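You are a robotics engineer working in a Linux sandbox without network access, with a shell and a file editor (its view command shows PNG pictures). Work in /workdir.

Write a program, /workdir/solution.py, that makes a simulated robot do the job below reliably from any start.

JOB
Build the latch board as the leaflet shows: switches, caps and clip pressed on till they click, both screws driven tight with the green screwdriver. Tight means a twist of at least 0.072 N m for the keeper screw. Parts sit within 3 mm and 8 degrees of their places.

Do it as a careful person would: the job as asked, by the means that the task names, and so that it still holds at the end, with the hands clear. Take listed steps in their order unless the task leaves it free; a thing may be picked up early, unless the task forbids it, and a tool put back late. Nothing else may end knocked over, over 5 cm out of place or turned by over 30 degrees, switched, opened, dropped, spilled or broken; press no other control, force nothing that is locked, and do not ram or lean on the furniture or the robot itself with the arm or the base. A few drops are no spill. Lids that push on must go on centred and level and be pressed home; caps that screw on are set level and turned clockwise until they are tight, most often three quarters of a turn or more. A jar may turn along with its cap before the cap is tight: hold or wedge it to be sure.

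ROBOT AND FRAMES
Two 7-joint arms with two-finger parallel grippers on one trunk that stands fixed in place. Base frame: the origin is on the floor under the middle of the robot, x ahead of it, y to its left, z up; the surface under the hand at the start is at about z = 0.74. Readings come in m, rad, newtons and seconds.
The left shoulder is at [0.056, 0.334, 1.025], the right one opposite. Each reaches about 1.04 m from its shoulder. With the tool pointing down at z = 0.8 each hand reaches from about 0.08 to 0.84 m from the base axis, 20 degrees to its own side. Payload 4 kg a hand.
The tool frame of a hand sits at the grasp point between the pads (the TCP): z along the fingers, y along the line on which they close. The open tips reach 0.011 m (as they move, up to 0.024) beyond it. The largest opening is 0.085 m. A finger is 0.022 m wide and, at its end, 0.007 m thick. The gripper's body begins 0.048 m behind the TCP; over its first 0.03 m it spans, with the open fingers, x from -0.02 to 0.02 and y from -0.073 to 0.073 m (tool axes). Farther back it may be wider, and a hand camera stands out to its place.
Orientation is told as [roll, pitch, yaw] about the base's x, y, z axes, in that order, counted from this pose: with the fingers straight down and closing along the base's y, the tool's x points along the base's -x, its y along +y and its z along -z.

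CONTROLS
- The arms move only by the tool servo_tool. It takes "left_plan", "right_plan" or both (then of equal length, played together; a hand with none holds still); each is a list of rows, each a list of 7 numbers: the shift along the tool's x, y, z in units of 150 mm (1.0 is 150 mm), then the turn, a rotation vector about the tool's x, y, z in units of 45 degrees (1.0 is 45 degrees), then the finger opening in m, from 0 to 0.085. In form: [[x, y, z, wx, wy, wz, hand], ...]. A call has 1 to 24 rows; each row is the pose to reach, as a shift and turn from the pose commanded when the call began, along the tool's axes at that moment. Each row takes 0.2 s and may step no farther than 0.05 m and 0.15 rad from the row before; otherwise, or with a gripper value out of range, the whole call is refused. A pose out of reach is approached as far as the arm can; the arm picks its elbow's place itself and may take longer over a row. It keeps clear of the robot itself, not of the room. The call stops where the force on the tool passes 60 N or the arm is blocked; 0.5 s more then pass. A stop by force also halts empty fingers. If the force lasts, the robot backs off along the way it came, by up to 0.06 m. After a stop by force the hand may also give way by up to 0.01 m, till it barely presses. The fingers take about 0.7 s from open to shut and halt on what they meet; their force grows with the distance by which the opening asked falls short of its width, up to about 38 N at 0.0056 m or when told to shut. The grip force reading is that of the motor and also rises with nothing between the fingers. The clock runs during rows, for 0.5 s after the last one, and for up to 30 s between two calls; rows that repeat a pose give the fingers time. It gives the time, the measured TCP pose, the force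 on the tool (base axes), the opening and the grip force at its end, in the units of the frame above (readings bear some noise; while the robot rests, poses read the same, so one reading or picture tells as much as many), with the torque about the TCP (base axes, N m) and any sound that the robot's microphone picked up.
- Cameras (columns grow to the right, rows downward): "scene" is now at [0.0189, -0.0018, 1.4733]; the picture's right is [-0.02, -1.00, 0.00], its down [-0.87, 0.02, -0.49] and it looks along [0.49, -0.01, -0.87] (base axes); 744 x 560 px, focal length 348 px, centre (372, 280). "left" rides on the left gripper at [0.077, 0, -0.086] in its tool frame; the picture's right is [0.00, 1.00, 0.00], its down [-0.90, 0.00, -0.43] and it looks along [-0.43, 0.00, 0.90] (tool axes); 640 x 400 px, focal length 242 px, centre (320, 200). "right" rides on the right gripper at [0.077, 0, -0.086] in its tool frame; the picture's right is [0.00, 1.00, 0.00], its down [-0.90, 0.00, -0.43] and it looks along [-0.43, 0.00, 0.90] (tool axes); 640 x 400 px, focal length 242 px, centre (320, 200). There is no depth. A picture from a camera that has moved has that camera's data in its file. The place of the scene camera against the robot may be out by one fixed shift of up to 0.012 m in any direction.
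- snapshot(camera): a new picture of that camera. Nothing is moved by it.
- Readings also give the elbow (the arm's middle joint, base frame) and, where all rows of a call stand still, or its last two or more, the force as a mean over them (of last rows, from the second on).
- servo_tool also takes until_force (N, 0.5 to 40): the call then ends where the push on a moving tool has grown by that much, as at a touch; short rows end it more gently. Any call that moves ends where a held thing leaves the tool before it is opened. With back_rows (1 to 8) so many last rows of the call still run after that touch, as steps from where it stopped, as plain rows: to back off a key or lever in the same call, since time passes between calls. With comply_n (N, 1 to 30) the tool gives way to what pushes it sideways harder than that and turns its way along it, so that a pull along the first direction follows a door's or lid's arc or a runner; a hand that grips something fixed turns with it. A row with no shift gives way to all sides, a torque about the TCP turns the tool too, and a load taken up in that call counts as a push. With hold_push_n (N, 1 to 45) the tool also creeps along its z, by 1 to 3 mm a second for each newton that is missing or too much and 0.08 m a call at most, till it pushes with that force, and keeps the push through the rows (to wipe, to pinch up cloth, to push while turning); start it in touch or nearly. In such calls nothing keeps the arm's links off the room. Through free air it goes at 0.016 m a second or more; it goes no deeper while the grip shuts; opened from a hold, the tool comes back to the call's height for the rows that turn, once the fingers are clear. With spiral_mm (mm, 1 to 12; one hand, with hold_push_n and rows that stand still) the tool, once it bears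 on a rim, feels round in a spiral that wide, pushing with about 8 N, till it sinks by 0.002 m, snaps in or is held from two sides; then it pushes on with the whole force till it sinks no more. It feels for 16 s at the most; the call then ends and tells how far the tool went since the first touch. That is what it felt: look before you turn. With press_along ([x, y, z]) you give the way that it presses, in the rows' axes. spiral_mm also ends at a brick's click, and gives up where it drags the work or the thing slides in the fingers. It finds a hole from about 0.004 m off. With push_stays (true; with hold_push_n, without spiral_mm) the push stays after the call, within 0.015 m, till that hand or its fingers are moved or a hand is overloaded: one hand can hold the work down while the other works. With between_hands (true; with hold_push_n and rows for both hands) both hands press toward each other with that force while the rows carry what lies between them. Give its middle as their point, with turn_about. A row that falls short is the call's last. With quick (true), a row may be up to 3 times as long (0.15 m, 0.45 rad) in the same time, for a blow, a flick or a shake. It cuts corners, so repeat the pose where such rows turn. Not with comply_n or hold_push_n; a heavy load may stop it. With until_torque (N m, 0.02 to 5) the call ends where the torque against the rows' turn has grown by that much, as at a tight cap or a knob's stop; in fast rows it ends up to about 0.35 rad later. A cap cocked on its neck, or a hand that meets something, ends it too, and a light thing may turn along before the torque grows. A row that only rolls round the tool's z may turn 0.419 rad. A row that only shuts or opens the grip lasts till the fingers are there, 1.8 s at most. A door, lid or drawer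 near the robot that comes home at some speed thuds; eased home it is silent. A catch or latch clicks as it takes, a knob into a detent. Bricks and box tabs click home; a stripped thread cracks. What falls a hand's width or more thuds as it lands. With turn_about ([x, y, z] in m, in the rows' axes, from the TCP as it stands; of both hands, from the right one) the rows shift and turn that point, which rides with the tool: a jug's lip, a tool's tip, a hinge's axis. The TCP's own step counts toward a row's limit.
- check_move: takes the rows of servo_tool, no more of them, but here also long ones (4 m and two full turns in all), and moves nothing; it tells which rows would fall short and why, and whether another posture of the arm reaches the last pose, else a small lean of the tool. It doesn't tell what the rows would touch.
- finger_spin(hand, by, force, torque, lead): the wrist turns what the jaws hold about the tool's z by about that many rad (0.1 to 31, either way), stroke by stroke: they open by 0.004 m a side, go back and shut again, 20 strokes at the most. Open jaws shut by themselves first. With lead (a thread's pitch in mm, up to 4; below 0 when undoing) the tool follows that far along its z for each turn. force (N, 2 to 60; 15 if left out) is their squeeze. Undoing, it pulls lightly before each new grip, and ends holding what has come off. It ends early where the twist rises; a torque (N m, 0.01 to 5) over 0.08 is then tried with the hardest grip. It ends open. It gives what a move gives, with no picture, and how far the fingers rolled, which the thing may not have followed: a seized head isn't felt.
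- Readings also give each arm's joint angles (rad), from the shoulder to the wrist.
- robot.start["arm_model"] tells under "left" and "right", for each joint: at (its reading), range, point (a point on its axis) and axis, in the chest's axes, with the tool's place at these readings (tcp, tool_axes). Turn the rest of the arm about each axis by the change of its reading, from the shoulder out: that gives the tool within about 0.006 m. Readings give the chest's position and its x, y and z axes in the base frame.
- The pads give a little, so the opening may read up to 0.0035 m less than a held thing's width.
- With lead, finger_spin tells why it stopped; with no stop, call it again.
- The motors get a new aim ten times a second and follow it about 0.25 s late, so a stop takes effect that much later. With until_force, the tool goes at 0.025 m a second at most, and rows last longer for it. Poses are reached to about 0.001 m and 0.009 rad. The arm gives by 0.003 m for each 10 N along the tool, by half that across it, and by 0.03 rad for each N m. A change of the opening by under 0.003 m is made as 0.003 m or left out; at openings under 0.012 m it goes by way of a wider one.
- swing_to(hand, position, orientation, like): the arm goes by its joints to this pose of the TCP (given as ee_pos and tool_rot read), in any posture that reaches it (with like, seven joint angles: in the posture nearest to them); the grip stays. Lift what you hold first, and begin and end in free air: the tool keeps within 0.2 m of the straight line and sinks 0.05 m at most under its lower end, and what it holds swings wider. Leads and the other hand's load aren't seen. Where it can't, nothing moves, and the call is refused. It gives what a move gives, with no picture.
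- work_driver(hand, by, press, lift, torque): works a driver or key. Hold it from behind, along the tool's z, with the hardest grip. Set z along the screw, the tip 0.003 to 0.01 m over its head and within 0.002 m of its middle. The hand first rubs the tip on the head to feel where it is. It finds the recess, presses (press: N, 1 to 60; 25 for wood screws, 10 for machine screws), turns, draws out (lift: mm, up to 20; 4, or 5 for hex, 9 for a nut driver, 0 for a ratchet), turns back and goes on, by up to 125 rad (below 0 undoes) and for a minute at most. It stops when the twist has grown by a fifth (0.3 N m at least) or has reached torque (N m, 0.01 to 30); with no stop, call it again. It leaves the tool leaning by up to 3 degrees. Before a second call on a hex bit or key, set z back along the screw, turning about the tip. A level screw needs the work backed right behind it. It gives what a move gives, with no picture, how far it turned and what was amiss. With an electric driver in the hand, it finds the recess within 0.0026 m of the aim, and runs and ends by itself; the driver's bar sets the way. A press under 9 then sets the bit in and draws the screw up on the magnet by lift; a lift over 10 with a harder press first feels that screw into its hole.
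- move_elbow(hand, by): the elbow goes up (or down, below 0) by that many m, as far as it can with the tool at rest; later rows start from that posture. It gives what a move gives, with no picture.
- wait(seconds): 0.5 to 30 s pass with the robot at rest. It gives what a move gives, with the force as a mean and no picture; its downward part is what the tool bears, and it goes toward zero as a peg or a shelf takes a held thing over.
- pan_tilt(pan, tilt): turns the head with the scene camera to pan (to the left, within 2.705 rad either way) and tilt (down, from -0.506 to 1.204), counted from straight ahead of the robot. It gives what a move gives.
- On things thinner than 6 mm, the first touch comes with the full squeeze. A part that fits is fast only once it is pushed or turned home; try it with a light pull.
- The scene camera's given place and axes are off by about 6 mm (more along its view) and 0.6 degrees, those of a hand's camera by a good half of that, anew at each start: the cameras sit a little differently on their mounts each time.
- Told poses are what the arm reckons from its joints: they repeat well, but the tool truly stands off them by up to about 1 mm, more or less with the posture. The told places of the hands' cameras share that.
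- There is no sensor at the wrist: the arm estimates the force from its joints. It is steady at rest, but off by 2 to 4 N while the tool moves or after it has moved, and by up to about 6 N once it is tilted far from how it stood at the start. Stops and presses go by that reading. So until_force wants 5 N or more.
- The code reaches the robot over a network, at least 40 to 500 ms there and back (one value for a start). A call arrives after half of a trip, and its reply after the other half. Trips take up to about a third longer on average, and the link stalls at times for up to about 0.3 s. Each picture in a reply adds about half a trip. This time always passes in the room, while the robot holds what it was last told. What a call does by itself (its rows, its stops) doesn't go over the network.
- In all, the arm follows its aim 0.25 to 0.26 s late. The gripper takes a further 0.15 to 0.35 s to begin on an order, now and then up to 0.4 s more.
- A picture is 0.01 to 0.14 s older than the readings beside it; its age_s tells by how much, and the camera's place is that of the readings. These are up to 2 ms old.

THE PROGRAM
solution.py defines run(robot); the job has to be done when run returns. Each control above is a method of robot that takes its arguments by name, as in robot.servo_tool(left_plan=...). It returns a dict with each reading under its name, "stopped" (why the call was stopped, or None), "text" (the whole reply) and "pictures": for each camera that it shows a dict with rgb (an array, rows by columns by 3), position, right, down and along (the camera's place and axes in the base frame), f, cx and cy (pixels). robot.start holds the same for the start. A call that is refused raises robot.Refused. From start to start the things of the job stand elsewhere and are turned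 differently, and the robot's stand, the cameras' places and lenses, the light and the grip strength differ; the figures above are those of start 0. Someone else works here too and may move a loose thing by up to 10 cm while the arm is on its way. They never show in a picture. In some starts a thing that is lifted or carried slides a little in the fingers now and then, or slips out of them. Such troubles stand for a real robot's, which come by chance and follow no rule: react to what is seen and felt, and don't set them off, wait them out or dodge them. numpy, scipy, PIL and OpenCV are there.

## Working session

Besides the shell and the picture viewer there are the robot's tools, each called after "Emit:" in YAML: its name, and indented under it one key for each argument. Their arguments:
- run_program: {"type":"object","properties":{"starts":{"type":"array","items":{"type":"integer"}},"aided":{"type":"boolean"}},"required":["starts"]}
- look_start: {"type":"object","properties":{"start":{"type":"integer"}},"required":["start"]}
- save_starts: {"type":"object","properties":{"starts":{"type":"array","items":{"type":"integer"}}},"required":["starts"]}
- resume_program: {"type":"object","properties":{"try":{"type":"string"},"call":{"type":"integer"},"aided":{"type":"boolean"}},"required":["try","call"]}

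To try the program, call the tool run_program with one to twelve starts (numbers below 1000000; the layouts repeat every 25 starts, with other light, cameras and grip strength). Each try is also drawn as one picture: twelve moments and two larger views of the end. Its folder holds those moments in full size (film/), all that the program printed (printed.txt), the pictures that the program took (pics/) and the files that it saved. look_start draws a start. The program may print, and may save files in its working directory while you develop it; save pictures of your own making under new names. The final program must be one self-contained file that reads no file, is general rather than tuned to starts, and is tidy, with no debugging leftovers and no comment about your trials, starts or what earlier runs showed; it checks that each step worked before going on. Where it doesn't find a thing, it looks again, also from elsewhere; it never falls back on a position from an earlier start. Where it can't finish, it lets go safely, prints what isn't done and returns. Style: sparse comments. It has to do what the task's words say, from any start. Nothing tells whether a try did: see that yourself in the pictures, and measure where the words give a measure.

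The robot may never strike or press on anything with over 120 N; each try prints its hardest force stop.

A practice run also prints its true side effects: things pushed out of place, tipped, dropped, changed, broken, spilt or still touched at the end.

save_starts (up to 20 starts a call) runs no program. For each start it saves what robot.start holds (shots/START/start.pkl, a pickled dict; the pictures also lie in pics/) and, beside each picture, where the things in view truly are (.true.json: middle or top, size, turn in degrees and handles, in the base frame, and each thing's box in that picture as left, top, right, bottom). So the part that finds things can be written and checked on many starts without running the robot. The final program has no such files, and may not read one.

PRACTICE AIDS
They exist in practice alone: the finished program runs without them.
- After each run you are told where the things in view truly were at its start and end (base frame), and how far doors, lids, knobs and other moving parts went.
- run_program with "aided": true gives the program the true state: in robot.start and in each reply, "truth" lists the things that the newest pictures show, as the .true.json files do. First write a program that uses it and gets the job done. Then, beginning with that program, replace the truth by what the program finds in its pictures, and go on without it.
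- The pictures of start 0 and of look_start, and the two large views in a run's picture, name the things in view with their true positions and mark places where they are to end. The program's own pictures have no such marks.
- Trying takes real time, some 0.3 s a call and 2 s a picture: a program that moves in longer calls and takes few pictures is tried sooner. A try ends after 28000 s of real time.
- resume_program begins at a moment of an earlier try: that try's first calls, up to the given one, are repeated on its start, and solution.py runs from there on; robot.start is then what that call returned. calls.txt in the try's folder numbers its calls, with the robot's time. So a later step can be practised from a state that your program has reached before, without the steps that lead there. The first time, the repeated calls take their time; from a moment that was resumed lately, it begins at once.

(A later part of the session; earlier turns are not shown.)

View /tmp/a.png

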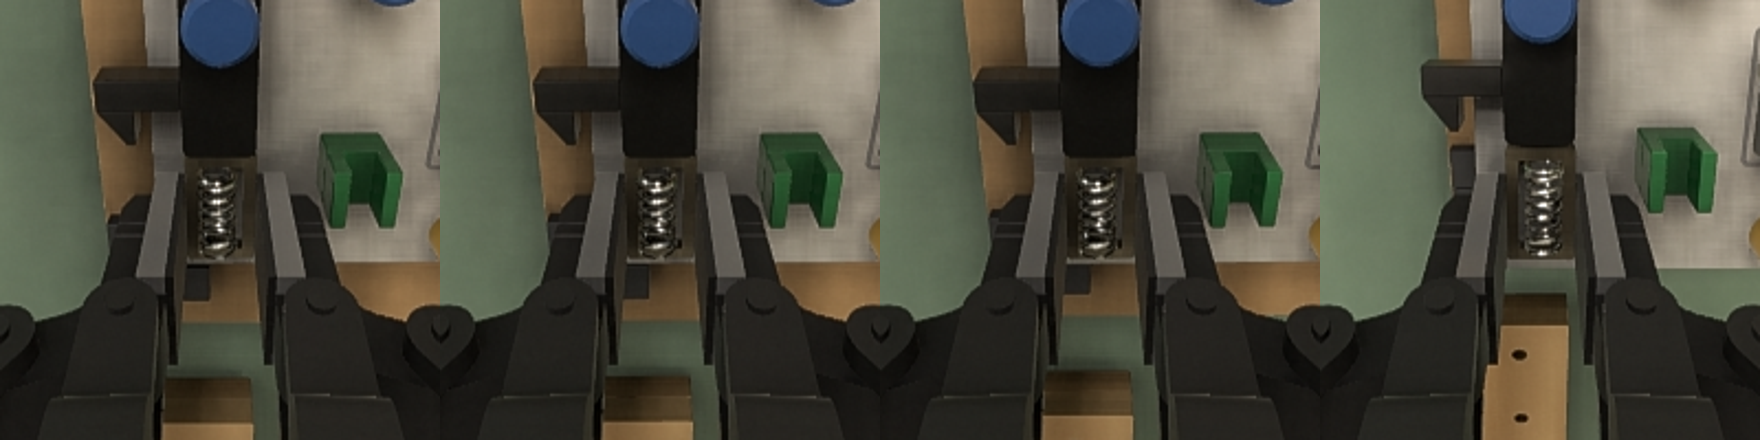

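```bash
cd /workdir && wc -l src/*.py && cat src/00_head.py src/10_shapes.py src/20_fit.py
```

```text
   60 src/00_head.py
  144 src/10_shapes.py
  125 src/20_fit.py
  127 src/30_models.py
  221 src/40_arm.py
   62 src/50_kinds.py
  234 src/55_seeing.py
  158 src/60_bench.py
  169 src/65_plan.py
  293 src/70_hands.py
  175 src/80_job.py
  225 src/90_driver.py
 1993 total
"""Builds the latch board: finds the parts, seats them in the leaflet's order and drives the two screws."""
import contextlib
import functools
import itertools

import cv2
import numpy as np
from scipy import ndimage
from scipy.spatial.transform import Rotation

MM = 0.001
DEG = np.pi / 180
EX, EY, EZ = np.eye(3)


# ---------------------------------------------------------------- poses (4 x 4 matrices)

def pose(p=(0, 0, 0), R=None):
    T = np.eye(4)
    T[:3, 3] = p
    if R is not None:
        T[:3, :3] = R
    return T


def rot(vector):
    return Rotation.from_rotvec(np.asarray(vector, float)).as_matrix()


def rotvec(R):
    return Rotation.from_matrix(R[:3, :3]).as_rotvec()


def turn(axis, angle):
    return pose(R=rot(np.asarray(axis, float) * angle))


def inv(T):
    return pose(-T[:3, :3].T @ T[:3, 3], T[:3, :3].T)


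def apply(T, points):
    return np.asarray(points) @ T[:3, :3].T + T[:3, 3]


def shifted(T, d):
    return pose(T[:3, 3] + d, T[:3, :3])


def unit(v):
    v = np.asarray(v, float)
    return v / np.maximum(np.linalg.norm(v, axis=-1, keepdims=True), 1e-12)


def wrap(angle):
    return (angle + np.pi) % (2 * np.pi) - np.pi


def dist(a, b):
    return float(np.linalg.norm(np.asarray(a) - b))


# ---------------------------------------------------------------- shapes (given in mm)

class Solid:
    """A convex body made of stacked rings of corners."""

    def __init__(self, rings, edges=True):
        self.rings = np.asarray(rings, float) * MM
        self.drawn = edges
        self.corners = self.rings.reshape(-1, 3)
        a, b = self.rings[:-1], self.rings[1:]
        self.sides = unit(np.cross(np.roll(b, -1, 1) - a, b - np.roll(a, -1, 1)))
        self.axis = unit(np.cross(self.rings[0, 1] - self.rings[0, 0], self.rings[0, 2] - self.rings[0, 1]))
        self.normals = np.vstack([self.sides.reshape(-1, 3), -self.axis, self.axis])
        self.offsets = (self.corners @ self.normals.T).max(0)

    def moved(self, T):
        return Solid(apply(T, self.rings) / MM, self.drawn)

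    def depth(self, points):
        return (self.offsets - points @ self.normals.T).min(-1)

    def hides(self, eye, points):
        miss = np.linalg.norm(np.cross(unit(points - eye), self.corners.mean(0) - eye), axis=1).min()
        if miss > np.linalg.norm(np.ptp(self.corners, axis=0)) or self.depth(eye) > 0:
            return np.zeros(len(points), bool)
        rate = (points - eye) @ self.normals.T
        rate[np.abs(rate) < 1e-12] = 1e-12
        t = (self.offsets - self.normals @ eye) / rate
        return np.maximum(np.where(rate < 0, t, 0).max(1), 0) < np.minimum(np.where(rate > 0, t, 1).min(1), 1)

    def skin(self, gap):
        """Points all over its surface."""
        ends = np.broadcast_to(self.rings.mean(1, keepdims=True), self.rings.shape)
        rings, points = [ends[0], *self.rings, ends[-1]], []
        for a, b in zip(rings, rings[1:]):
            for ring in np.linspace(a, b, int(np.linalg.norm(b - a, axis=1).max() / gap) + 2):
                points += [np.linspace(p, q, int(dist(p, q) / gap) + 1, False) for p, q in zip(ring, np.roll(ring, -1, 0))]
        return np.vstack(points)

    def edges(self):
        k, n = self.rings.shape[:2]
        for i, j in itertools.product(range(k), range(n)):
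            yield (self.rings[i, j], self.rings[i, (j + 1) % n],
                   self.sides[i - 1, j] if i else -self.axis, self.sides[i, j] if i < k - 1 else self.axis)
            if i < k - 1:
                yield self.rings[i, j], self.rings[i + 1, j], self.sides[i, j - 1], self.sides[i, j]


def oval(x, y, r, n=24):
    a = 2 * np.pi * (np.arange(n) + 0.5) / n
    return np.c_[x + r * np.cos(a), y + r * np.sin(a)]


def rect(x0, x1, y0, y1, r=0):
    corners = [(x1 - r, y1 - r), (x0 + r, y1 - r), (x0 + r, y0 + r), (x1 - r, y0 + r)]
    if not r:
        return np.array(corners, float)
    return np.array([(x + r * np.cos(a), y + r * np.sin(a)) for k, (x, y) in enumerate(corners)
                     for a in (k + np.arange(4) / 3) * np.pi / 2])


def level(outline, z):
    return np.c_[outline, np.full(len(outline), z)]


def prism(outline, z0, z1, edges=True):
    return Solid([level(outline, z0), level(outline, z1)], edges)


def box(x0, x1, y0, y1, z0, z1, edges=True):
    return prism(rect(x0, x1, y0, y1), z0, z1, edges)


def lathe(profile, x=0, y=0, n=24):
    return Solid([level(oval(x, y, r, n), z) for z, r in profile])


def spread(a, b, gap):
    n = max(1, int(round(dist(a, b) / gap)))
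    return a + np.outer((np.arange(n) + 0.5) / n, b - a), np.tile(unit(b - a), (n, 1))


class Shape:
    """Solids, plus marks: (loop, facing) for the rims of holes and for printed lines."""

    def __init__(self, solids, marks=(), gap=1.0):
        self.solids = solids
        self.corners = np.vstack([s.corners for s in solids])
        self.ends = np.cumsum([len(s.corners) for s in solids[:-1]], dtype=int)
        rows = []
        for solid in (s for s in solids if s.drawn):
            for a, b, n1, n2 in solid.edges():
                if n1 @ n2 < 0.9999:
                    p, t = spread(a, b, gap * MM)
                    rows.append(np.hstack([p, t, np.tile([*n1, *n2, solids.index(solid)], (len(p), 1))]))
        rows = np.vstack(rows)
        p, n1, n2 = rows[:, :3], rows[:, 6:9], rows[:, 9:12]
        sharp = np.sum(n1 * n2, 1) < 0.75
        buried = 0
        for step in (n1 + n2, n1 - n2, n2 - n1):
            probe = p + 0.15 * MM * unit(np.where(sharp[:, None], step, n1 + n2))
            buried = buried + np.any([(s.depth(probe) > 0) & (rows[:, 12] != k) for k, s in enumerate(solids)], 0)
        rows = np.c_[rows[:, :12], sharp][buried % 2 == 0]
        lines = [rows]
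        for loop, facing in marks:
            for a, b in zip(loop * MM, np.roll(loop, -1, 0) * MM):
                p, t = spread(a, b, gap * MM)
                lines.append(np.hstack([p, t, np.tile([*facing, *facing, 1], (len(p), 1))]))
        rows = np.vstack(lines)
        self.points, self.along, self.n1, self.n2 = (rows[:, k:k + 3] for k in (0, 3, 6, 9))
        self.sharp = rows[:, 12] > 0

    def only(self, keep):
        for name in ("points", "along", "n1", "n2", "sharp"):
            setattr(self, name, getattr(self, name)[keep])
        return self

    def depth(self, points):
        return np.max([s.depth(points) for s in self.solids], 0)

    def hides(self, eye, points):
        points = points + 0.25 * MM * unit(eye - points)
        return np.any([s.hides(eye, points) for s in self.solids], 0)

    def outline(self, eye):
        """Indices of the edge points that show from this place."""
        view = unit(eye - self.points)
        f1, f2 = np.sum(view * self.n1, 1), np.sum(view * self.n2, 1)
        index = np.flatnonzero(((f1 > 0) != (f2 > 0)) | (self.sharp & (np.minimum(f1, f2) > 0)))
        lifted = self.points[index] + 0.05 * MM * unit(self.n1[index] + self.n2[index])
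        return index[~self.hides(eye, lifted)] if len(index) else index


class Lines:
    """Edges that always show."""

    def __init__(self, lines):
        self.points, self.along = (np.vstack(k) for k in zip(*(spread(a * MM, b * MM, 0.5 * MM) for a, b in lines)))
        self.corners = self.points

    def outline(self, eye):
        return np.arange(len(self.points))


# ---------------------------------------------------------------- pictures and model fitting

class View:
    """A picture with its camera's pose. `blind` masks the pixels that the robot covers."""

    def __init__(self, picture, T=None):
        axes = np.array([picture[k] for k in ("right", "down", "along")], float).T
        self.T = pose(picture["position"], Rotation.from_matrix(axes).as_matrix()) if T is None else T
        self.f, self.centre = picture["f"], np.array([picture["cx"], picture["cy"]]) - 0.5
        self.rgb = np.asarray(picture["rgb"], np.float32)[..., :3]
        self.blind = np.zeros(self.rgb.shape[:2], np.uint8)
        smooth = cv2.GaussianBlur(self.rgb, (0, 0), 0.6)
        self.slopes = [cv2.Sobel(smooth, -1, *d, ksize=3, scale=1 / 8) for d in ((1, 0), (0, 1))]
        self.grain = max(float(np.median(np.linalg.norm(self.slopes[0], axis=2))), 0.3)

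    @property
    def eye(self):
        return self.T[:3, 3]

    def seen_from(self, frame):
        self.T = inv(frame) @ self.T
        return self

    def pixels(self, points):
        local = apply(inv(self.T), points)
        return local[..., :2] / np.maximum(local[..., 2:], 0.005) * self.f + self.centre

    def ground(self, uv, z):
        uv = np.asarray(uv, float)
        rays = np.concatenate([(uv - self.centre) / self.f, np.ones_like(uv[..., :1])], -1) @ self.T[:3, :3].T
        return self.eye + rays * (z - self.eye[2]) / np.minimum(rays[..., 2:], -1e-3)

    def shows(self, uv):
        h, w = self.blind.shape
        u, v = np.rint(np.clip(uv[..., 0], 0, w - 1)).astype(int), np.rint(np.clip(uv[..., 1], 0, h - 1)).astype(int)
        return (u > 1) & (u < w - 2) & (v > 1) & (v < h - 2) & (self.blind[v, u] == 0)

    def paint(self, solid, T, canvas):
        uv = np.clip(self.pixels(apply(T, solid.corners)), -4000, 4000)
        cv2.fillConvexPoly(canvas, cv2.convexHull(np.rint(uv * 16).astype(np.int32)), 1, cv2.LINE_8, 4)

    def cover(self, shape, T):
        """The shape's silhouette."""
        canvas = np.zeros(self.blind.shape, np.uint8)
        for solid in shape.solids:
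            self.paint(solid, T, canvas)
        return canvas

    def edge_near(self, uv, normal, reach):
        """How far along each normal the nearest clear edge lies, and how clear it is (0 to 1)."""
        steps = np.arange(-reach - 0.5, reach + 0.75, 0.5)
        at = (uv[:, None] + steps[:, None] * normal[:, None]).astype(np.float32)
        gx, gy = (cv2.remap(s, at[..., 0], at[..., 1], cv2.INTER_LINEAR) for s in self.slopes)
        nx, ny = normal[:, 0, None, None], normal[:, 1, None, None]
        across, aslant = np.linalg.norm(gx * nx + gy * ny, axis=2), np.linalg.norm(gx * ny - gy * nx, axis=2)
        left, mid, right = across[:, :-2], across[:, 1:-1], across[:, 2:]
        clear = np.clip(mid - aslant[:, 1:-1] - 1.5 * self.grain, 0, None)
        clear = clear / (clear + 4 * self.grain) * ((mid >= left) & (mid > right))
        k = np.arange(len(uv)), np.argmax(clear * np.exp(-0.5 * (steps[1:-1] / reach) ** 2), 1)
        fine = 0.25 * (right[k] - left[k]) / np.maximum(2 * mid[k] - left[k] - right[k], 1e-6)
        return steps[1:-1][k[1]] + np.clip(fine, -0.5, 0.5), clear[k]


def visible_edges(shape, T, view, others=()):
    index = shape.outline(apply(inv(T), view.eye))
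    points = apply(T, shape.points[index])
    keep = view.shows(view.pixels(points))
    for other, where in others:
        if keep.any():
            keep[keep] = ~other.hides(apply(inv(where), view.eye), apply(inv(where), points[keep]))
    return index[keep]


def edge_terms(shape, T, view, index, reach):
    """Misfit (px) and weight of each edge point, and how a shift of the point changes the misfit."""
    points = apply(T, shape.points[index])
    uv = view.pixels(points)
    way = view.pixels(points + 0.1 * MM * shape.along[index] @ T[:3, :3].T) - uv
    normal = unit(way[:, ::-1] * [1, -1])
    offset, clear = view.edge_near(uv, normal, reach)
    depth = (points - view.eye) @ view.T[:3, 2]
    pull = np.c_[normal * view.f, -np.sum(normal * (uv - view.centre), 1)] / depth[:, None] @ view.T[:3, :3].T
    return points, offset, clear, pull, np.minimum(np.linalg.norm(way, axis=1) * 10, 2)


def fit(shape, T, views, slack, axes=np.eye(3), others=(), reaches=(6, 4, 3, 2, 1.5, 1.5), about=None):
    """Moves a shape (or one shape for each view) till its edges lie on those in the views.

    slack: how far it may go along (m) and turn about (rad) the given axes. Returns the pose and the
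    share of its edges that were found.
    """
    start, state, found = T, np.zeros(6), 0.0
    shapes = shape if isinstance(shape, list) else [shape] * len(views)
    about = apply(T, shapes[0].corners.mean(0)) if about is None else about
    for k, reach in enumerate(reaches):
        if k % 2 == 0:
            shown = [visible_edges(s, T, view, others) for s, view in zip(shapes, views)]
        terms = [edge_terms(s, T, view, index, reach) for s, view, index in zip(shapes, views, shown) if len(index)]
        if not terms:
            return start, 0.0
        points, offset, clear, pull, length = (np.concatenate(t) for t in zip(*terms))
        J = np.c_[pull @ axes, np.cross(points - about, pull) @ axes] * slack
        step = np.zeros(6)
        for _ in range(4):
            weight = clear * length / (1 + ((offset - J @ step) / (0.3 * reach)) ** 2) ** 2
            step = np.linalg.solve((J.T * weight) @ J + np.eye(6), (J.T * weight) @ offset - state)
        state += step
        shift, spin = axes @ (state * slack)[:3], axes @ (state * slack)[3:]
        T = pose(about + shift, rot(spin)) @ pose(-about) @ start
        found = float(np.average(clear * np.exp(-0.5 * ((offset - J @ step) / 0.7) ** 2), weights=length))
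    return T, found


def slack(shift, turn_deg):
    return np.r_[np.broadcast_to(shift, 3) * MM, np.broadcast_to(turn_deg, 3) * DEG]


def fit_from(steps, shape, T, views, slack, axes, sight, others=()):
    """A fit from this pose, unless one from a step (mm) aside is clearly better and lies off the line of sight."""
    first, *rest = [fit(shape, shifted(T, axes @ step * MM), views, slack, axes, others, (4, 3, 2, 2, 1.5))
                    for step in np.vstack([[0, 0, 0], steps])]
    return max([first] + [(P, found) for P, found in rest if found > first[1] + 0.05
                          and np.linalg.norm(np.cross((P - first[0])[:3, 3], sight)) > MM], key=lambda f: f[1])
```

```bash
cd /workdir && cat src/30_models.py src/40_arm.py src/50_kinds.py
```

```text
# ---------------------------------------------------------------- the things of the job

def at(x, y, z=0, yaw=0):
    return pose(np.array([x, y, z]) * MM, rot(EZ * yaw * DEG))


def hole(x, y, r, z):
    return level(oval(x, y, r, 16), z), EZ


def band(x, r):
    loop = np.c_[np.full(24, x), oval(0, 0, r)]
    return [(np.array([a, b]), unit((a + b) * [0, 1, 1])) for a, b in zip(loop, np.roll(loop, -1, 0))]


def board_shape():
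    solids = [prism(rect(-104, 104, -46, 50, 4), -4, 0), box(69, 75, -3, 3, 0, 5)]
    marks = []
    for x in (-58, 0, 58):
        solids += [prism(oval(x + s * 11.1, 30 - s * 5.15, 1.25, 16), 0, 6.6) for s in (-1, 1)]
        marks += [(level(rect(x - 16.5 - w, x + 16.5 + w, 19.5 - w, 40.5 + w, 1.5 + w), 0.01), EZ) for w in (-0.7, 0.7)]
    for x in (-94, 94):
        solids.append(prism(oval(x, 30, 6.85), 0, 11))
        marks.append(hole(x, 30, 2.74, 11))
    solids += [prism(oval(x, y, 3), 0, 15) for x, y in POSTS]
    solids += [prism(oval(x, y, 1.4, 16), 0, 4.5) for x in (-53, 7) for y in (-5.8, 5.8)]
    solids += [box(69.2, 98.8, y, y + 3.1, 0, 4) for y in (-38.5, -24.6)]
    solids += [box(x, x + 3.1, -35.4, -24.6, 0, 4) for x in (69.2, 95.7)]
    shape = Shape(solids, marks)
    return shape.only((shape.points[:, 1] < 45 * MM) & (shape.points[:, 2] > -MM))


def bar_shape(beyond=-1):
    shape = Shape([prism(rect(-101, 101, -6.2, 6.2, 2.5), 0, 8)], [hole(x, 0, 2.65, 8) for x in (-94, 94)], 0.5 if beyond > 0 else 1)
    return shape.only(np.abs(shape.points[:, 0]) * (1.01 - np.abs(shape.along[:, 0]) ** 8) > beyond * MM)


def slide_shape():
    solids = [prism(rect(-66, 66, -8, 8, 2), 0, 9)]
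    for x in (-58.6, 51.7):
        barb = np.array([(3.3, -26), (11.3, -19.8), (11.3, -18.3), (3.3, -18.3)]) + [x, 0]
        solids += [box(x - 3.3, x + 3.3, -26, -8, 0, 9), prism(barb, 0, 9)]
    return Shape(solids, [(level(rect(x - 4.1, x + 4.1, -3.3, 3.3), 9), EZ) for x in (-45, 35)])


POSTS = [(-36, 0), (24, 0), (-45, -30), (35, -30)]
BAR_SEAT = at(0, 30, 11)
BOARD = board_shape()
FIXTURE = Shape([box(-129, 129, -61, 61, -10, -4)] + [
    box(*sorted((a * 90, a * 119)), *sorted((b * 35, b * 61)), -4, 3) for a in (-1, 1) for b in (-1, 1)], gap=3)
SWITCH = Shape([prism(rect(-14.6, 14.6, -8.6, 8.6, 1.5), 0, 10), box(-8.9, -6, -11.05, -8.6, 3.5, 6.5),
                box(14.6, 22.5, -4.4, -3.6, 2.8, 7.4), box(14.6, 22.5, 3.6, 4.4, 2.8, 7.4)],
               [hole(-11.1, 5.15, 1.4, 10), hole(11.1, -5.15, 1.4, 10)], 0.5)
LEVER = Shape([prism(oval(0, 0, 8, 32), 0, 8.8), box(-33, 0, -3.5, 3.5, 0, 8.8), box(-33, -26, 3.5, 16, 0, 8.8)],
              [hole(0, 0, 3.35, 8.8)], 0.5)
SLIDE = slide_shape()
CAP = Shape([lathe([(0, 7), (8.8, 7), (10, 5.8)], n=32)], gap=0.5)
CLIP = Shape([box(-7, 7, -7, 7, 0, 9), box(-7, 7, 3.8, 7, 9, 18), box(-7, 7, -7, -3.8, 9, 18)], gap=0.5)
SPRING = Shape([lathe([(-11, 4.9), (11, 4.9)]).moved(turn(EY, np.pi / 2))], gap=0.5)
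BAR, BAR_ENDS = bar_shape(), bar_shape(20)
SCREW = Shape([lathe([(-16, 1.9), (0, 1.9)], n=16), lathe([(0, 4), (3.2, 4), (4.2, 3)])], gap=0.4)
DRIVER = Shape([lathe(profile).moved(turn(EY, np.pi / 2)) for profile in (
    [(-95.5, 4), (-92, 10.1), (-87, 14.6), (-80, 16.2), (-42, 16), (-28, 14.6), (-16, 12.2)],
    [(-16, 12.2), (0, 12.8), (6, 11.6), (9, 5.5)], [(9, 2.8), (103, 2.8), (108, 0.9)])],
    band(-79, 16.3) + band(-18, 12.7) + band(92, 2.9))


# ---------------------------------------------------------------- the gripper (tool axes)

DOWN = np.diag([-1.0, 1.0, -1.0])
CAMERA = pose([0.0766, 0, -0.0861], rot(-0.4445 * EY) @ rot(np.pi / 2 * EZ))
WIDE = 0.085
PAD = 0.011


def tip_depth(opening):
    """How far the fingertips reach beyond the TCP."""
    return np.sqrt(0.0575 ** 2 - (opening / 2 - 0.0057) ** 2) - 0.033


@functools.lru_cache(None)
def gripper_shape(mm):
    y, z = mm / 2 + 0.14, tip_depth(mm * MM) / MM
    solids = [lathe([(-350, 46), (-143, 46)], n=12), lathe([(-143, 38), (-72, 38)], n=12),
              box(0, 78, -48, 48, -180, -143), box(55, 100, -23, 23, -120, -74), box(-20, 20, -32, 32, -72, -47)]
    for s in (-1, 1):
        for rings in ([(z - 37.5, 11, y, y + 6.5), (z, 11, y, y + 6.5)],
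                      [(z - 38, 8, y + 5, y + 19), (z - 12, 7.5, y + 5, y + 14), (z - 3, 6, y + 5, y + 8)],
                      [(-72, 20, 5, y + 12), (z - 50, 19.5, y + 3, y + 19), (z - 38, 15, y + 5, y + 15)],
                      [(-74, 14, 30, 62 + y / 5), (z - 46, 13.5, y + 18, y + 35)]):
            solids.append(Solid([level(rect(-x, x, *sorted((s * a, s * b))), h) for h, x, a, b in rings]))
    return Shape(solids, gap=3)


def gripper(opening):
    return gripper_shape(int(round(np.clip(opening, 0, WIDE) / MM)))


@functools.lru_cache(None)
def gripper_skin(mm):
    """Close points on the fingers' ends, and sparse ones on the rest."""
    solids = gripper_shape(mm).solids
    ends = np.vstack([s.skin(2 * MM) for s in solids[5:7] + solids[9:11]])
    cut = tip_depth(mm * MM) - 0.022
    rest = np.vstack([s.skin(0.008) for s in solids])
    return ends[ends[:, 2] > cut], rest[rest[:, 2] <= cut]


def pad_lines(opening):
    """The edges of the pads that the hand's camera sees."""
    y, z = opening / MM / 2 + 0.14, tip_depth(opening) / MM
    lines = [((8, 0, 0), (-8, 0, 0)), ((-11, 0, -5), (-11, 0, -36.5)), ((11, 0.6, -3.67), (11, 5.8, -3.67)),
             ((11, 6.42, -4), (11, 6.42, -12)), ((11, 1.4, -4), (11, 1.4, -36.5)), ((11, 2, -37.5), (11, 4.5, -37.5)),
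             ((-11, 0.3, -37.5), (-11, 1.5, -37.5))]
    return Lines([(np.array(line) + [0, y, z]) * [1, s, 1] for line in lines for s in (-1, 1)])


def fit_mount(shots):
    """The camera's pose on the hand, from (view, pad lines) pairs taken in the tool's frame."""
    views, shapes = (list(k) for k in zip(*shots))
    eye, across = CAMERA[:3, 3], CAMERA[:3, :3]
    starts = [pose(across @ [a, b, 0] * MM) for a in (-4, 0, 4) for b in (-4, 0, 4)]
    rough = [fit(shapes, T, views, slack(3, 0.01), reaches=(6, 6, 4, 3, 2, 1.5), about=eye) for T in starts]
    T, _ = fit(shapes, max(rough, key=lambda r: r[1])[0], views, slack(3, 0.15), reaches=(2, 1.5, 1.5), about=eye)
    return inv(T) @ CAMERA


# ---------------------------------------------------------------- the arms

TABLE = 0.74
UPPER_ARM, FOREARM, HAND = 0.4208, 0.3143, 0.3105
ELBOW_UP = [-0.2, 0.45, -0.75, 1.45, 0.3, 1.45, 2.55]


class Trouble(Exception):
    """A step did not work."""


class Dropped(Trouble):
    """What the hand held has left it."""

    def __init__(self, kind, place):
        super().__init__(f"the {kind.name} slipped out")
        self.kind, self.place = kind, np.r_[place[:2], TABLE]


def facing(yaw, pitch=0.0):
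    """Fingers down, then pitched toward the camera's side, then turned about the vertical."""
    return rot(EZ * yaw) @ rot(EY * pitch) @ DOWN


def angle_about(a, b, axis):
    return np.arctan2(np.sum(np.cross(a, b) * axis, -1), np.sum(a * b, -1))


def between(A, B, share):
    return pose(A[:3, 3] + share * (B[:3, 3] - A[:3, 3]), A[:3, :3] @ rot(share * rotvec(inv(A) @ B)))


def line(A, B, step=0.04, swing=0.13):
    n = int(np.ceil(max(dist(A[:3, 3], B[:3, 3]) / step, np.linalg.norm(rotvec(inv(A) @ B)) / swing, 1)))
    return [between(A, B, (k + 1) / n) for k in range(n)]


class Link:
    """The robot, with its newest readings and the count of the snaps that it has heard."""

    def __init__(self, robot):
        self.robot, self.readings, self.snaps = robot, dict(robot.start), 0

    def call(self, control, **arguments):
        try:
            reply = getattr(self.robot, control)(**arguments)
        except self.robot.Refused as refusal:
            raise Trouble(f"{control} was refused: {refusal}")
        self.readings.update(reply)
        self.snaps += "heard: snap" in reply["text"]
        return reply


class Arm:
    """bound: how far to its own side the middle of its elbow or wrist may go."""

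    def __init__(self, link, name, scene):
        self.link, self.name, self.side = link, name, 1 if name == "left" else -1
        joints = link.robot.start["arm_model"][name]["point"]
        self.shoulder = np.array(joints[1]) + link.robot.start["chest position"]
        self.bound = table_end(scene, self.side) - 0.12
        self.mount, self.mat, self.grip = CAMERA, None, WIDE
        self.load, self.width = None, 0.0

    def reading(self, key):
        return np.array(self.link.readings[f"{self.name}_{key}"], float)

    @property
    def T(self):
        return pose(self.reading("ee_pos"), Rotation.from_euler("xyz", self.reading("tool_rot")).as_matrix() @ DOWN)

    @property
    def opening(self):
        return float(self.reading("opening"))

    @property
    def twist(self):
        return self.side * self.reading("joint angles")[6]

    @property
    def tangled(self):
        """Whether its shoulder or its wrist is bent the other way than `posture` takes it to be."""
        joints = self.reading("joint angles")
        return abs(joints[0]) > 1.9 or abs(joints[2]) > 2.2 or joints[5] < 0.1

    @property
    def wields(self):
        """Whether it holds the screwdriver from behind."""
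        return bool(self.load and self.load.kind is SCREWDRIVER and self.load.T[2, 0] > 0.9)

    @property
    def swivel(self):
        """How far the elbow is swung outward from its highest place."""
        top, wrist = self.limbs(self.T, 0)
        u, elbow = unit(wrist), self.reading("elbow") - self.shoulder
        return -self.side * angle_about(top - u * (top @ u), elbow, u)

    def limbs(self, T, swivel):
        """The elbow and the wrist, from the shoulder, at a pose of the tool."""
        wrist = T[..., :3, 3] - HAND * T[..., :3, 2] - self.shoulder
        d, u = np.linalg.norm(wrist, axis=-1, keepdims=True), unit(wrist)
        up = unit(EZ - u * u[..., 2:])
        bulge = up * np.cos(swivel) + self.side * np.cross(up, u) * np.sin(swivel)
        part = np.clip((d * d + UPPER_ARM ** 2 - FOREARM ** 2) / (2 * d), 0, UPPER_ARM - 1e-6)
        return u * part + bulge * np.sqrt(UPPER_ARM ** 2 - part ** 2), wrist

    def posture(self, T):
        """Distance from shoulder to wrist, and the three wrist angles, with the elbow up and a little out."""
        z, (elbow, wrist) = T[..., :3, 2], self.limbs(T, 20 * DEG)
        forearm = unit(wrist - elbow)
        hinge = unit(np.cross(forearm, z))
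        return (np.linalg.norm(wrist, axis=-1), angle_about(unit(np.cross(elbow, wrist)), hinge, forearm),
                np.arccos(np.clip(np.sum(forearm * z, -1), -1, 1)), angle_about(-hinge, T[..., :3, 1], z))

    def strain(self, T):
        """How awkward a pose is: 0 is easy, and from 1 on it counts as out of reach."""
        d, roll, bend, twist = self.posture(T)
        outward = self.side * (T[..., 1, 3] - HAND * T[..., 1, 2]) - self.bound
        return np.max([(d - 0.68) / 0.042, (0.33 - d) / 0.05, (np.abs(roll) - 1.5) / 0.6, (0.7 - bend) / 0.25,
                       (bend - 1.6) / 0.3, (np.abs(twist) - 2.4) / 0.6, outward / 0.04 + 1, 0 * d], 0)

    def safe_rows(self, poses):
        """Through how many of these poses the elbow stays within bounds, however it drifts on the way."""
        swivel, last = self.swivel, self.T
        for k, T in enumerate(poses):
            swivel += 0.6 * np.linalg.norm(rotvec(inv(last) @ T)) + dist(last[:3, 3], T[:3, 3])
            if self.side * (self.shoulder + self.limbs(T, min(swivel, np.pi / 2))[0])[1] > self.bound:
                return k
            last = T
        return len(poses)

    def spare_elbow(self, poses):
        """Raises the elbow if the next poses could take it out of bounds. Gives how many of them to run now."""
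        if self.safe_rows(poses) < min(len(poses), 6) and self.swivel > 10 * DEG:
            rise = (self.shoulder + self.limbs(self.T, 0)[0] - self.reading("elbow"))[2]
            self.check_load(self.link.call("move_elbow", hand=self.name, by=float(rise) + 0.005))
        return min(max(self.safe_rows(poses), 2), len(poses))

    def play(self, poses, grip=None, **options):
        """Runs through the poses. Rows count from the commanded pose, for which the measured one stands in."""
        self.grip = self.grip if grip is None else float(np.clip(grip, 0, WIDE))
        start, poses, reply = self.T, list(poses), None
        while poses:
            count = 24 if options else self.spare_elbow(poses[:24])
            steps = [inv(start) @ T for T in poses[:count]]
            rows = [[*map(float, S[:3, 3] / 0.15), *map(float, rotvec(S) / (np.pi / 4)), self.grip] for S in steps]
            reply = self.servo(rows, **options)
            if reply["stopped"]:
                break
            start, poses = poses[:count][-1], poses[count:]
        return reply

    def servo(self, rows, **options):
        reply = self.link.call("servo_tool", **{f"{self.name}_plan": rows}, **options)
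        self.check_load(reply)
        return reply

    def check_load(self, reply):
        if self.load and ("left the tool" in reply["text"] or self.opening < 0.4 * self.width):
            load, self.load = self.load, None
            raise Dropped(load.kind, apply(self.T @ load.T, load.kind.middle))

    def roll(self, angle):
        angles = np.linspace(0, angle, int(np.ceil(abs(angle) / 0.4)) + 1)
        return self.servo([[0, 0, 0, 0, 0, float(a / (np.pi / 4)), self.grip] for a in [*angles, angle]])

    def through(self, *stops, grip=None, rest=0, step=0.04, **options):
        """Goes in straight lines from stop to stop."""
        poses = []
        for A, B in zip((self.T,) + stops, stops):
            poses += line(A, B, step) + [B]
        return self.play(poses[:-1] + poses[-1:] * rest, grip, **options)

    def route(self, start, goal, twist=None):
        """A straight way on which the hand rolls the way that the last joint allows."""
        za, zb = start[:3, 2], goal[:3, 2]
        tilt = unit(np.cross(za, zb)) * np.arccos(np.clip(za @ zb, -1, 1))
        roll = angle_about(rot(tilt) @ start[:3, 0], goal[:3, 0], zb)

        def way(roll, n):
            return [pose(start[:3, 3] + s * (goal[:3, 3] - start[:3, 3]), rot(s * tilt) @ start[:3, :3] @ rot(s * roll * EZ))
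                    for s in np.arange(n + 1) / n]
        twists = np.unwrap(self.posture(np.array(way(roll, 30)))[3])
        twist = twists[0] if twist is None else twist
        roll -= 2 * np.pi * np.round((twists[-1] + twist + wrap(twists[0] - twist) - twists[0]) / (2 * np.pi))
        n = max(dist(start[:3, 3], goal[:3, 3]) / 0.04, np.hypot(roll, np.linalg.norm(tilt)) / 0.14, 1)
        return way(roll, int(np.ceil(n)))[1:]

    def is_at(self, goal, within=0.004, degrees=2.5):
        return dist(self.T[:3, 3], goal[:3, 3]) < within and np.linalg.norm(rotvec(inv(self.T) @ goal)) < degrees * DEG

        return self.play([self.T] * 3, opening)

    def rise(self, by, **options):
        return self.through(shifted(self.T, EZ * by), rest=1, **options)

    def feel_down(self, to, force=6):
        """Sinks slowly toward a pose; tells whether it met something on the way."""
        return bool(self.through(to, step=2.5 * MM, rest=1, until_force=force)["stopped"])

    def push(self, force, rows=8, **options):
        self.play([self.T] * rows, hold_push_n=force, press_along=[float(k) for k in -self.T[2, :3]], **options)

    def look(self):
        view = View(self.link.call("snapshot", camera=self.name)["pictures"][self.name], self.T @ self.mount)
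        for solid in gripper(self.opening).solids[4:]:
            view.paint(solid, self.T, view.blind)
        view.blind = cv2.dilate(view.blind, np.ones((3, 3), np.uint8))
        return view

    def calibrate(self):
        """Finds where the camera sits on the hand, from the pads at several openings."""
        shots = []
        for opening in (0.055, 0.012, 0.03, WIDE):
            self.play([self.T] * 5, opening)
            picture = self.link.call("snapshot", camera=self.name)["pictures"][self.name]
            shots.append((View(picture, CAMERA), pad_lines(self.opening)))
        self.mount = fit_mount(shots)


# ---------------------------------------------------------------- kinds of parts

# Colours as (log red / green, log blue / green), less those of the mat.
TINTS = {"mat": (0, 0), "plain": (0.16, 0.12), "red": (0.98, 0.02), "orange": (0.66, -0.45), "wood": (0.39, -0.27),
         "yellow": (0.34, -0.84), "blue": (-0.17, 0.55), "green": (-0.45, -0.36)}
UPRIGHT, UPSIDE_DOWN, ON_EDGE, ON_END = np.eye(4), turn(EX, np.pi), turn(EX, -np.pi / 2), turn(EY, np.pi / 2)


class Grip:
    """A way to pinch a part, in mm. lean: how far (degrees) the hand may lean if it is to seat the part from
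    this grip; None if the grip only serves to lay the part down another way."""

    def __init__(self, point, axis, width, lean=None):
        self.point, self.axis, self.width, self.lean = np.array(point) * MM, axis, width * MM, lean


class Kind:
    """rests: the ways it can lie, each with the turn after which it looks the same again. It is seated from
    the first of them, and the first `usual` are the likely ones."""

    def __init__(self, name, shape, tint, rests, grips, usual=1):
        self.name, self.shape, self.tint, self.grips, self.usual = name, shape, tint, grips, usual
        self.rests = []
        for T, period in rests:
            corners = apply(T, shape.corners)
            low, high = corners.min(0), corners.max(0)
            self.rests.append((pose(-np.r_[(low + high)[:2] / 2, low[2]]) @ T, period * DEG))
        self.middle = (shape.corners.min(0) + shape.corners.max(0)) / 2
        self.radius = float(np.linalg.norm(shape.corners - self.middle, axis=1).max())

    def lying(self, rest, x, y, yaw):
        return pose([x, y, TABLE], rot(EZ * yaw)) @ self.rests[rest][0]


def switch_kind(name, tint):
    return Kind(name, SWITCH, tint, [(UPRIGHT, 360), (UPSIDE_DOWN, 360), (ON_EDGE, 360)],
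                [Grip((6.5, 0, 5), EY, 17.2, 30), Grip((0, 0, 5), EZ, 10)])


BLACK_SWITCH, GREY_SWITCH = switch_kind("black switch", "plain"), switch_kind("grey switch", "plain")
RED_SWITCH = switch_kind("red switch", "red")
CAM_LEVER = Kind("cam lever", LEVER, "orange", [(UPRIGHT, 360), (UPSIDE_DOWN, 360), (ON_EDGE @ UPSIDE_DOWN, 360)],
                 [Grip((-12.5, 2, 4.4), EX, 41, 25), Grip((0, 0, 4.4), EY, 16), Grip((-14, 0, 4.4), EZ, 8.8)])
LATCH_SLIDE = Kind("latch slide", SLIDE, "plain", [(UPRIGHT, 360), (UPSIDE_DOWN, 360), (ON_EDGE, 360)],
                   [Grip((x, 0, 4.5), EY, 16, 30) for x in (0, -20, 15)] + [Grip((0, 0, 4.5), EZ, 9)])
PUSH_CAP = Kind("cap", CAP, "blue", [(UPRIGHT, 0), (ON_END, 360), (UPSIDE_DOWN, 0)], [Grip((0, 0, 5), EY, 14, 25)])
WIRE_CLIP = Kind("clip", CLIP, "green", [(UPRIGHT, 180), (ON_END, 360), (ON_EDGE, 360), (UPSIDE_DOWN, 180)],
                 [Grip((0, 0, 9), EX, 14, 25), Grip((0, 0, 9), EY, 14, 25)], usual=3)
RETURN_SPRING = Kind("spring", SPRING, "plain", [(UPRIGHT, 180)], [Grip((0, 0, 0), EY, 9.7, 25)])
KEEPER_BAR = Kind("keeper bar", BAR, "yellow", [(UPRIGHT, 180), (ON_EDGE, 180)],
                  [Grip((x, 0, 4), EY, 12.4, 30) for x in (0, -30, 30)] + [Grip((x, 0, 4), EY, 12.4) for x in (-60, 60)]
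                  + [Grip((0, 0, 4), EZ, 8)])
KEEPER_SCREW = Kind("screw", SCREW, "plain", [(turn(EY, 81 * DEG), 360), (UPSIDE_DOWN, 0)], [Grip((0, 0, 2), EY, 8, 7)])
SCREWDRIVER = Kind("screwdriver", DRIVER, "green", [(turn(EY, 4 * DEG), 360)],
                   [Grip((-6, 0, 0), EY, 25, 12), Grip((-6, 0, 7), EY, 25)]
                   + [Grip((x, 0, z), EY, 32) for x in (-50, -70) for z in (0, 7)])
KINDS = (BLACK_SWITCH, RED_SWITCH, GREY_SWITCH, CAM_LEVER, LATCH_SLIDE, PUSH_CAP, WIRE_CLIP, RETURN_SPRING, KEEPER_BAR,
         KEEPER_SCREW, SCREWDRIVER)
SHINY = (KEEPER_SCREW, RETURN_SPRING)
TERMINALS = np.array([(x, y, 6) for x in (18, 20, 22) for y in (-4, 4)]) * MM
```

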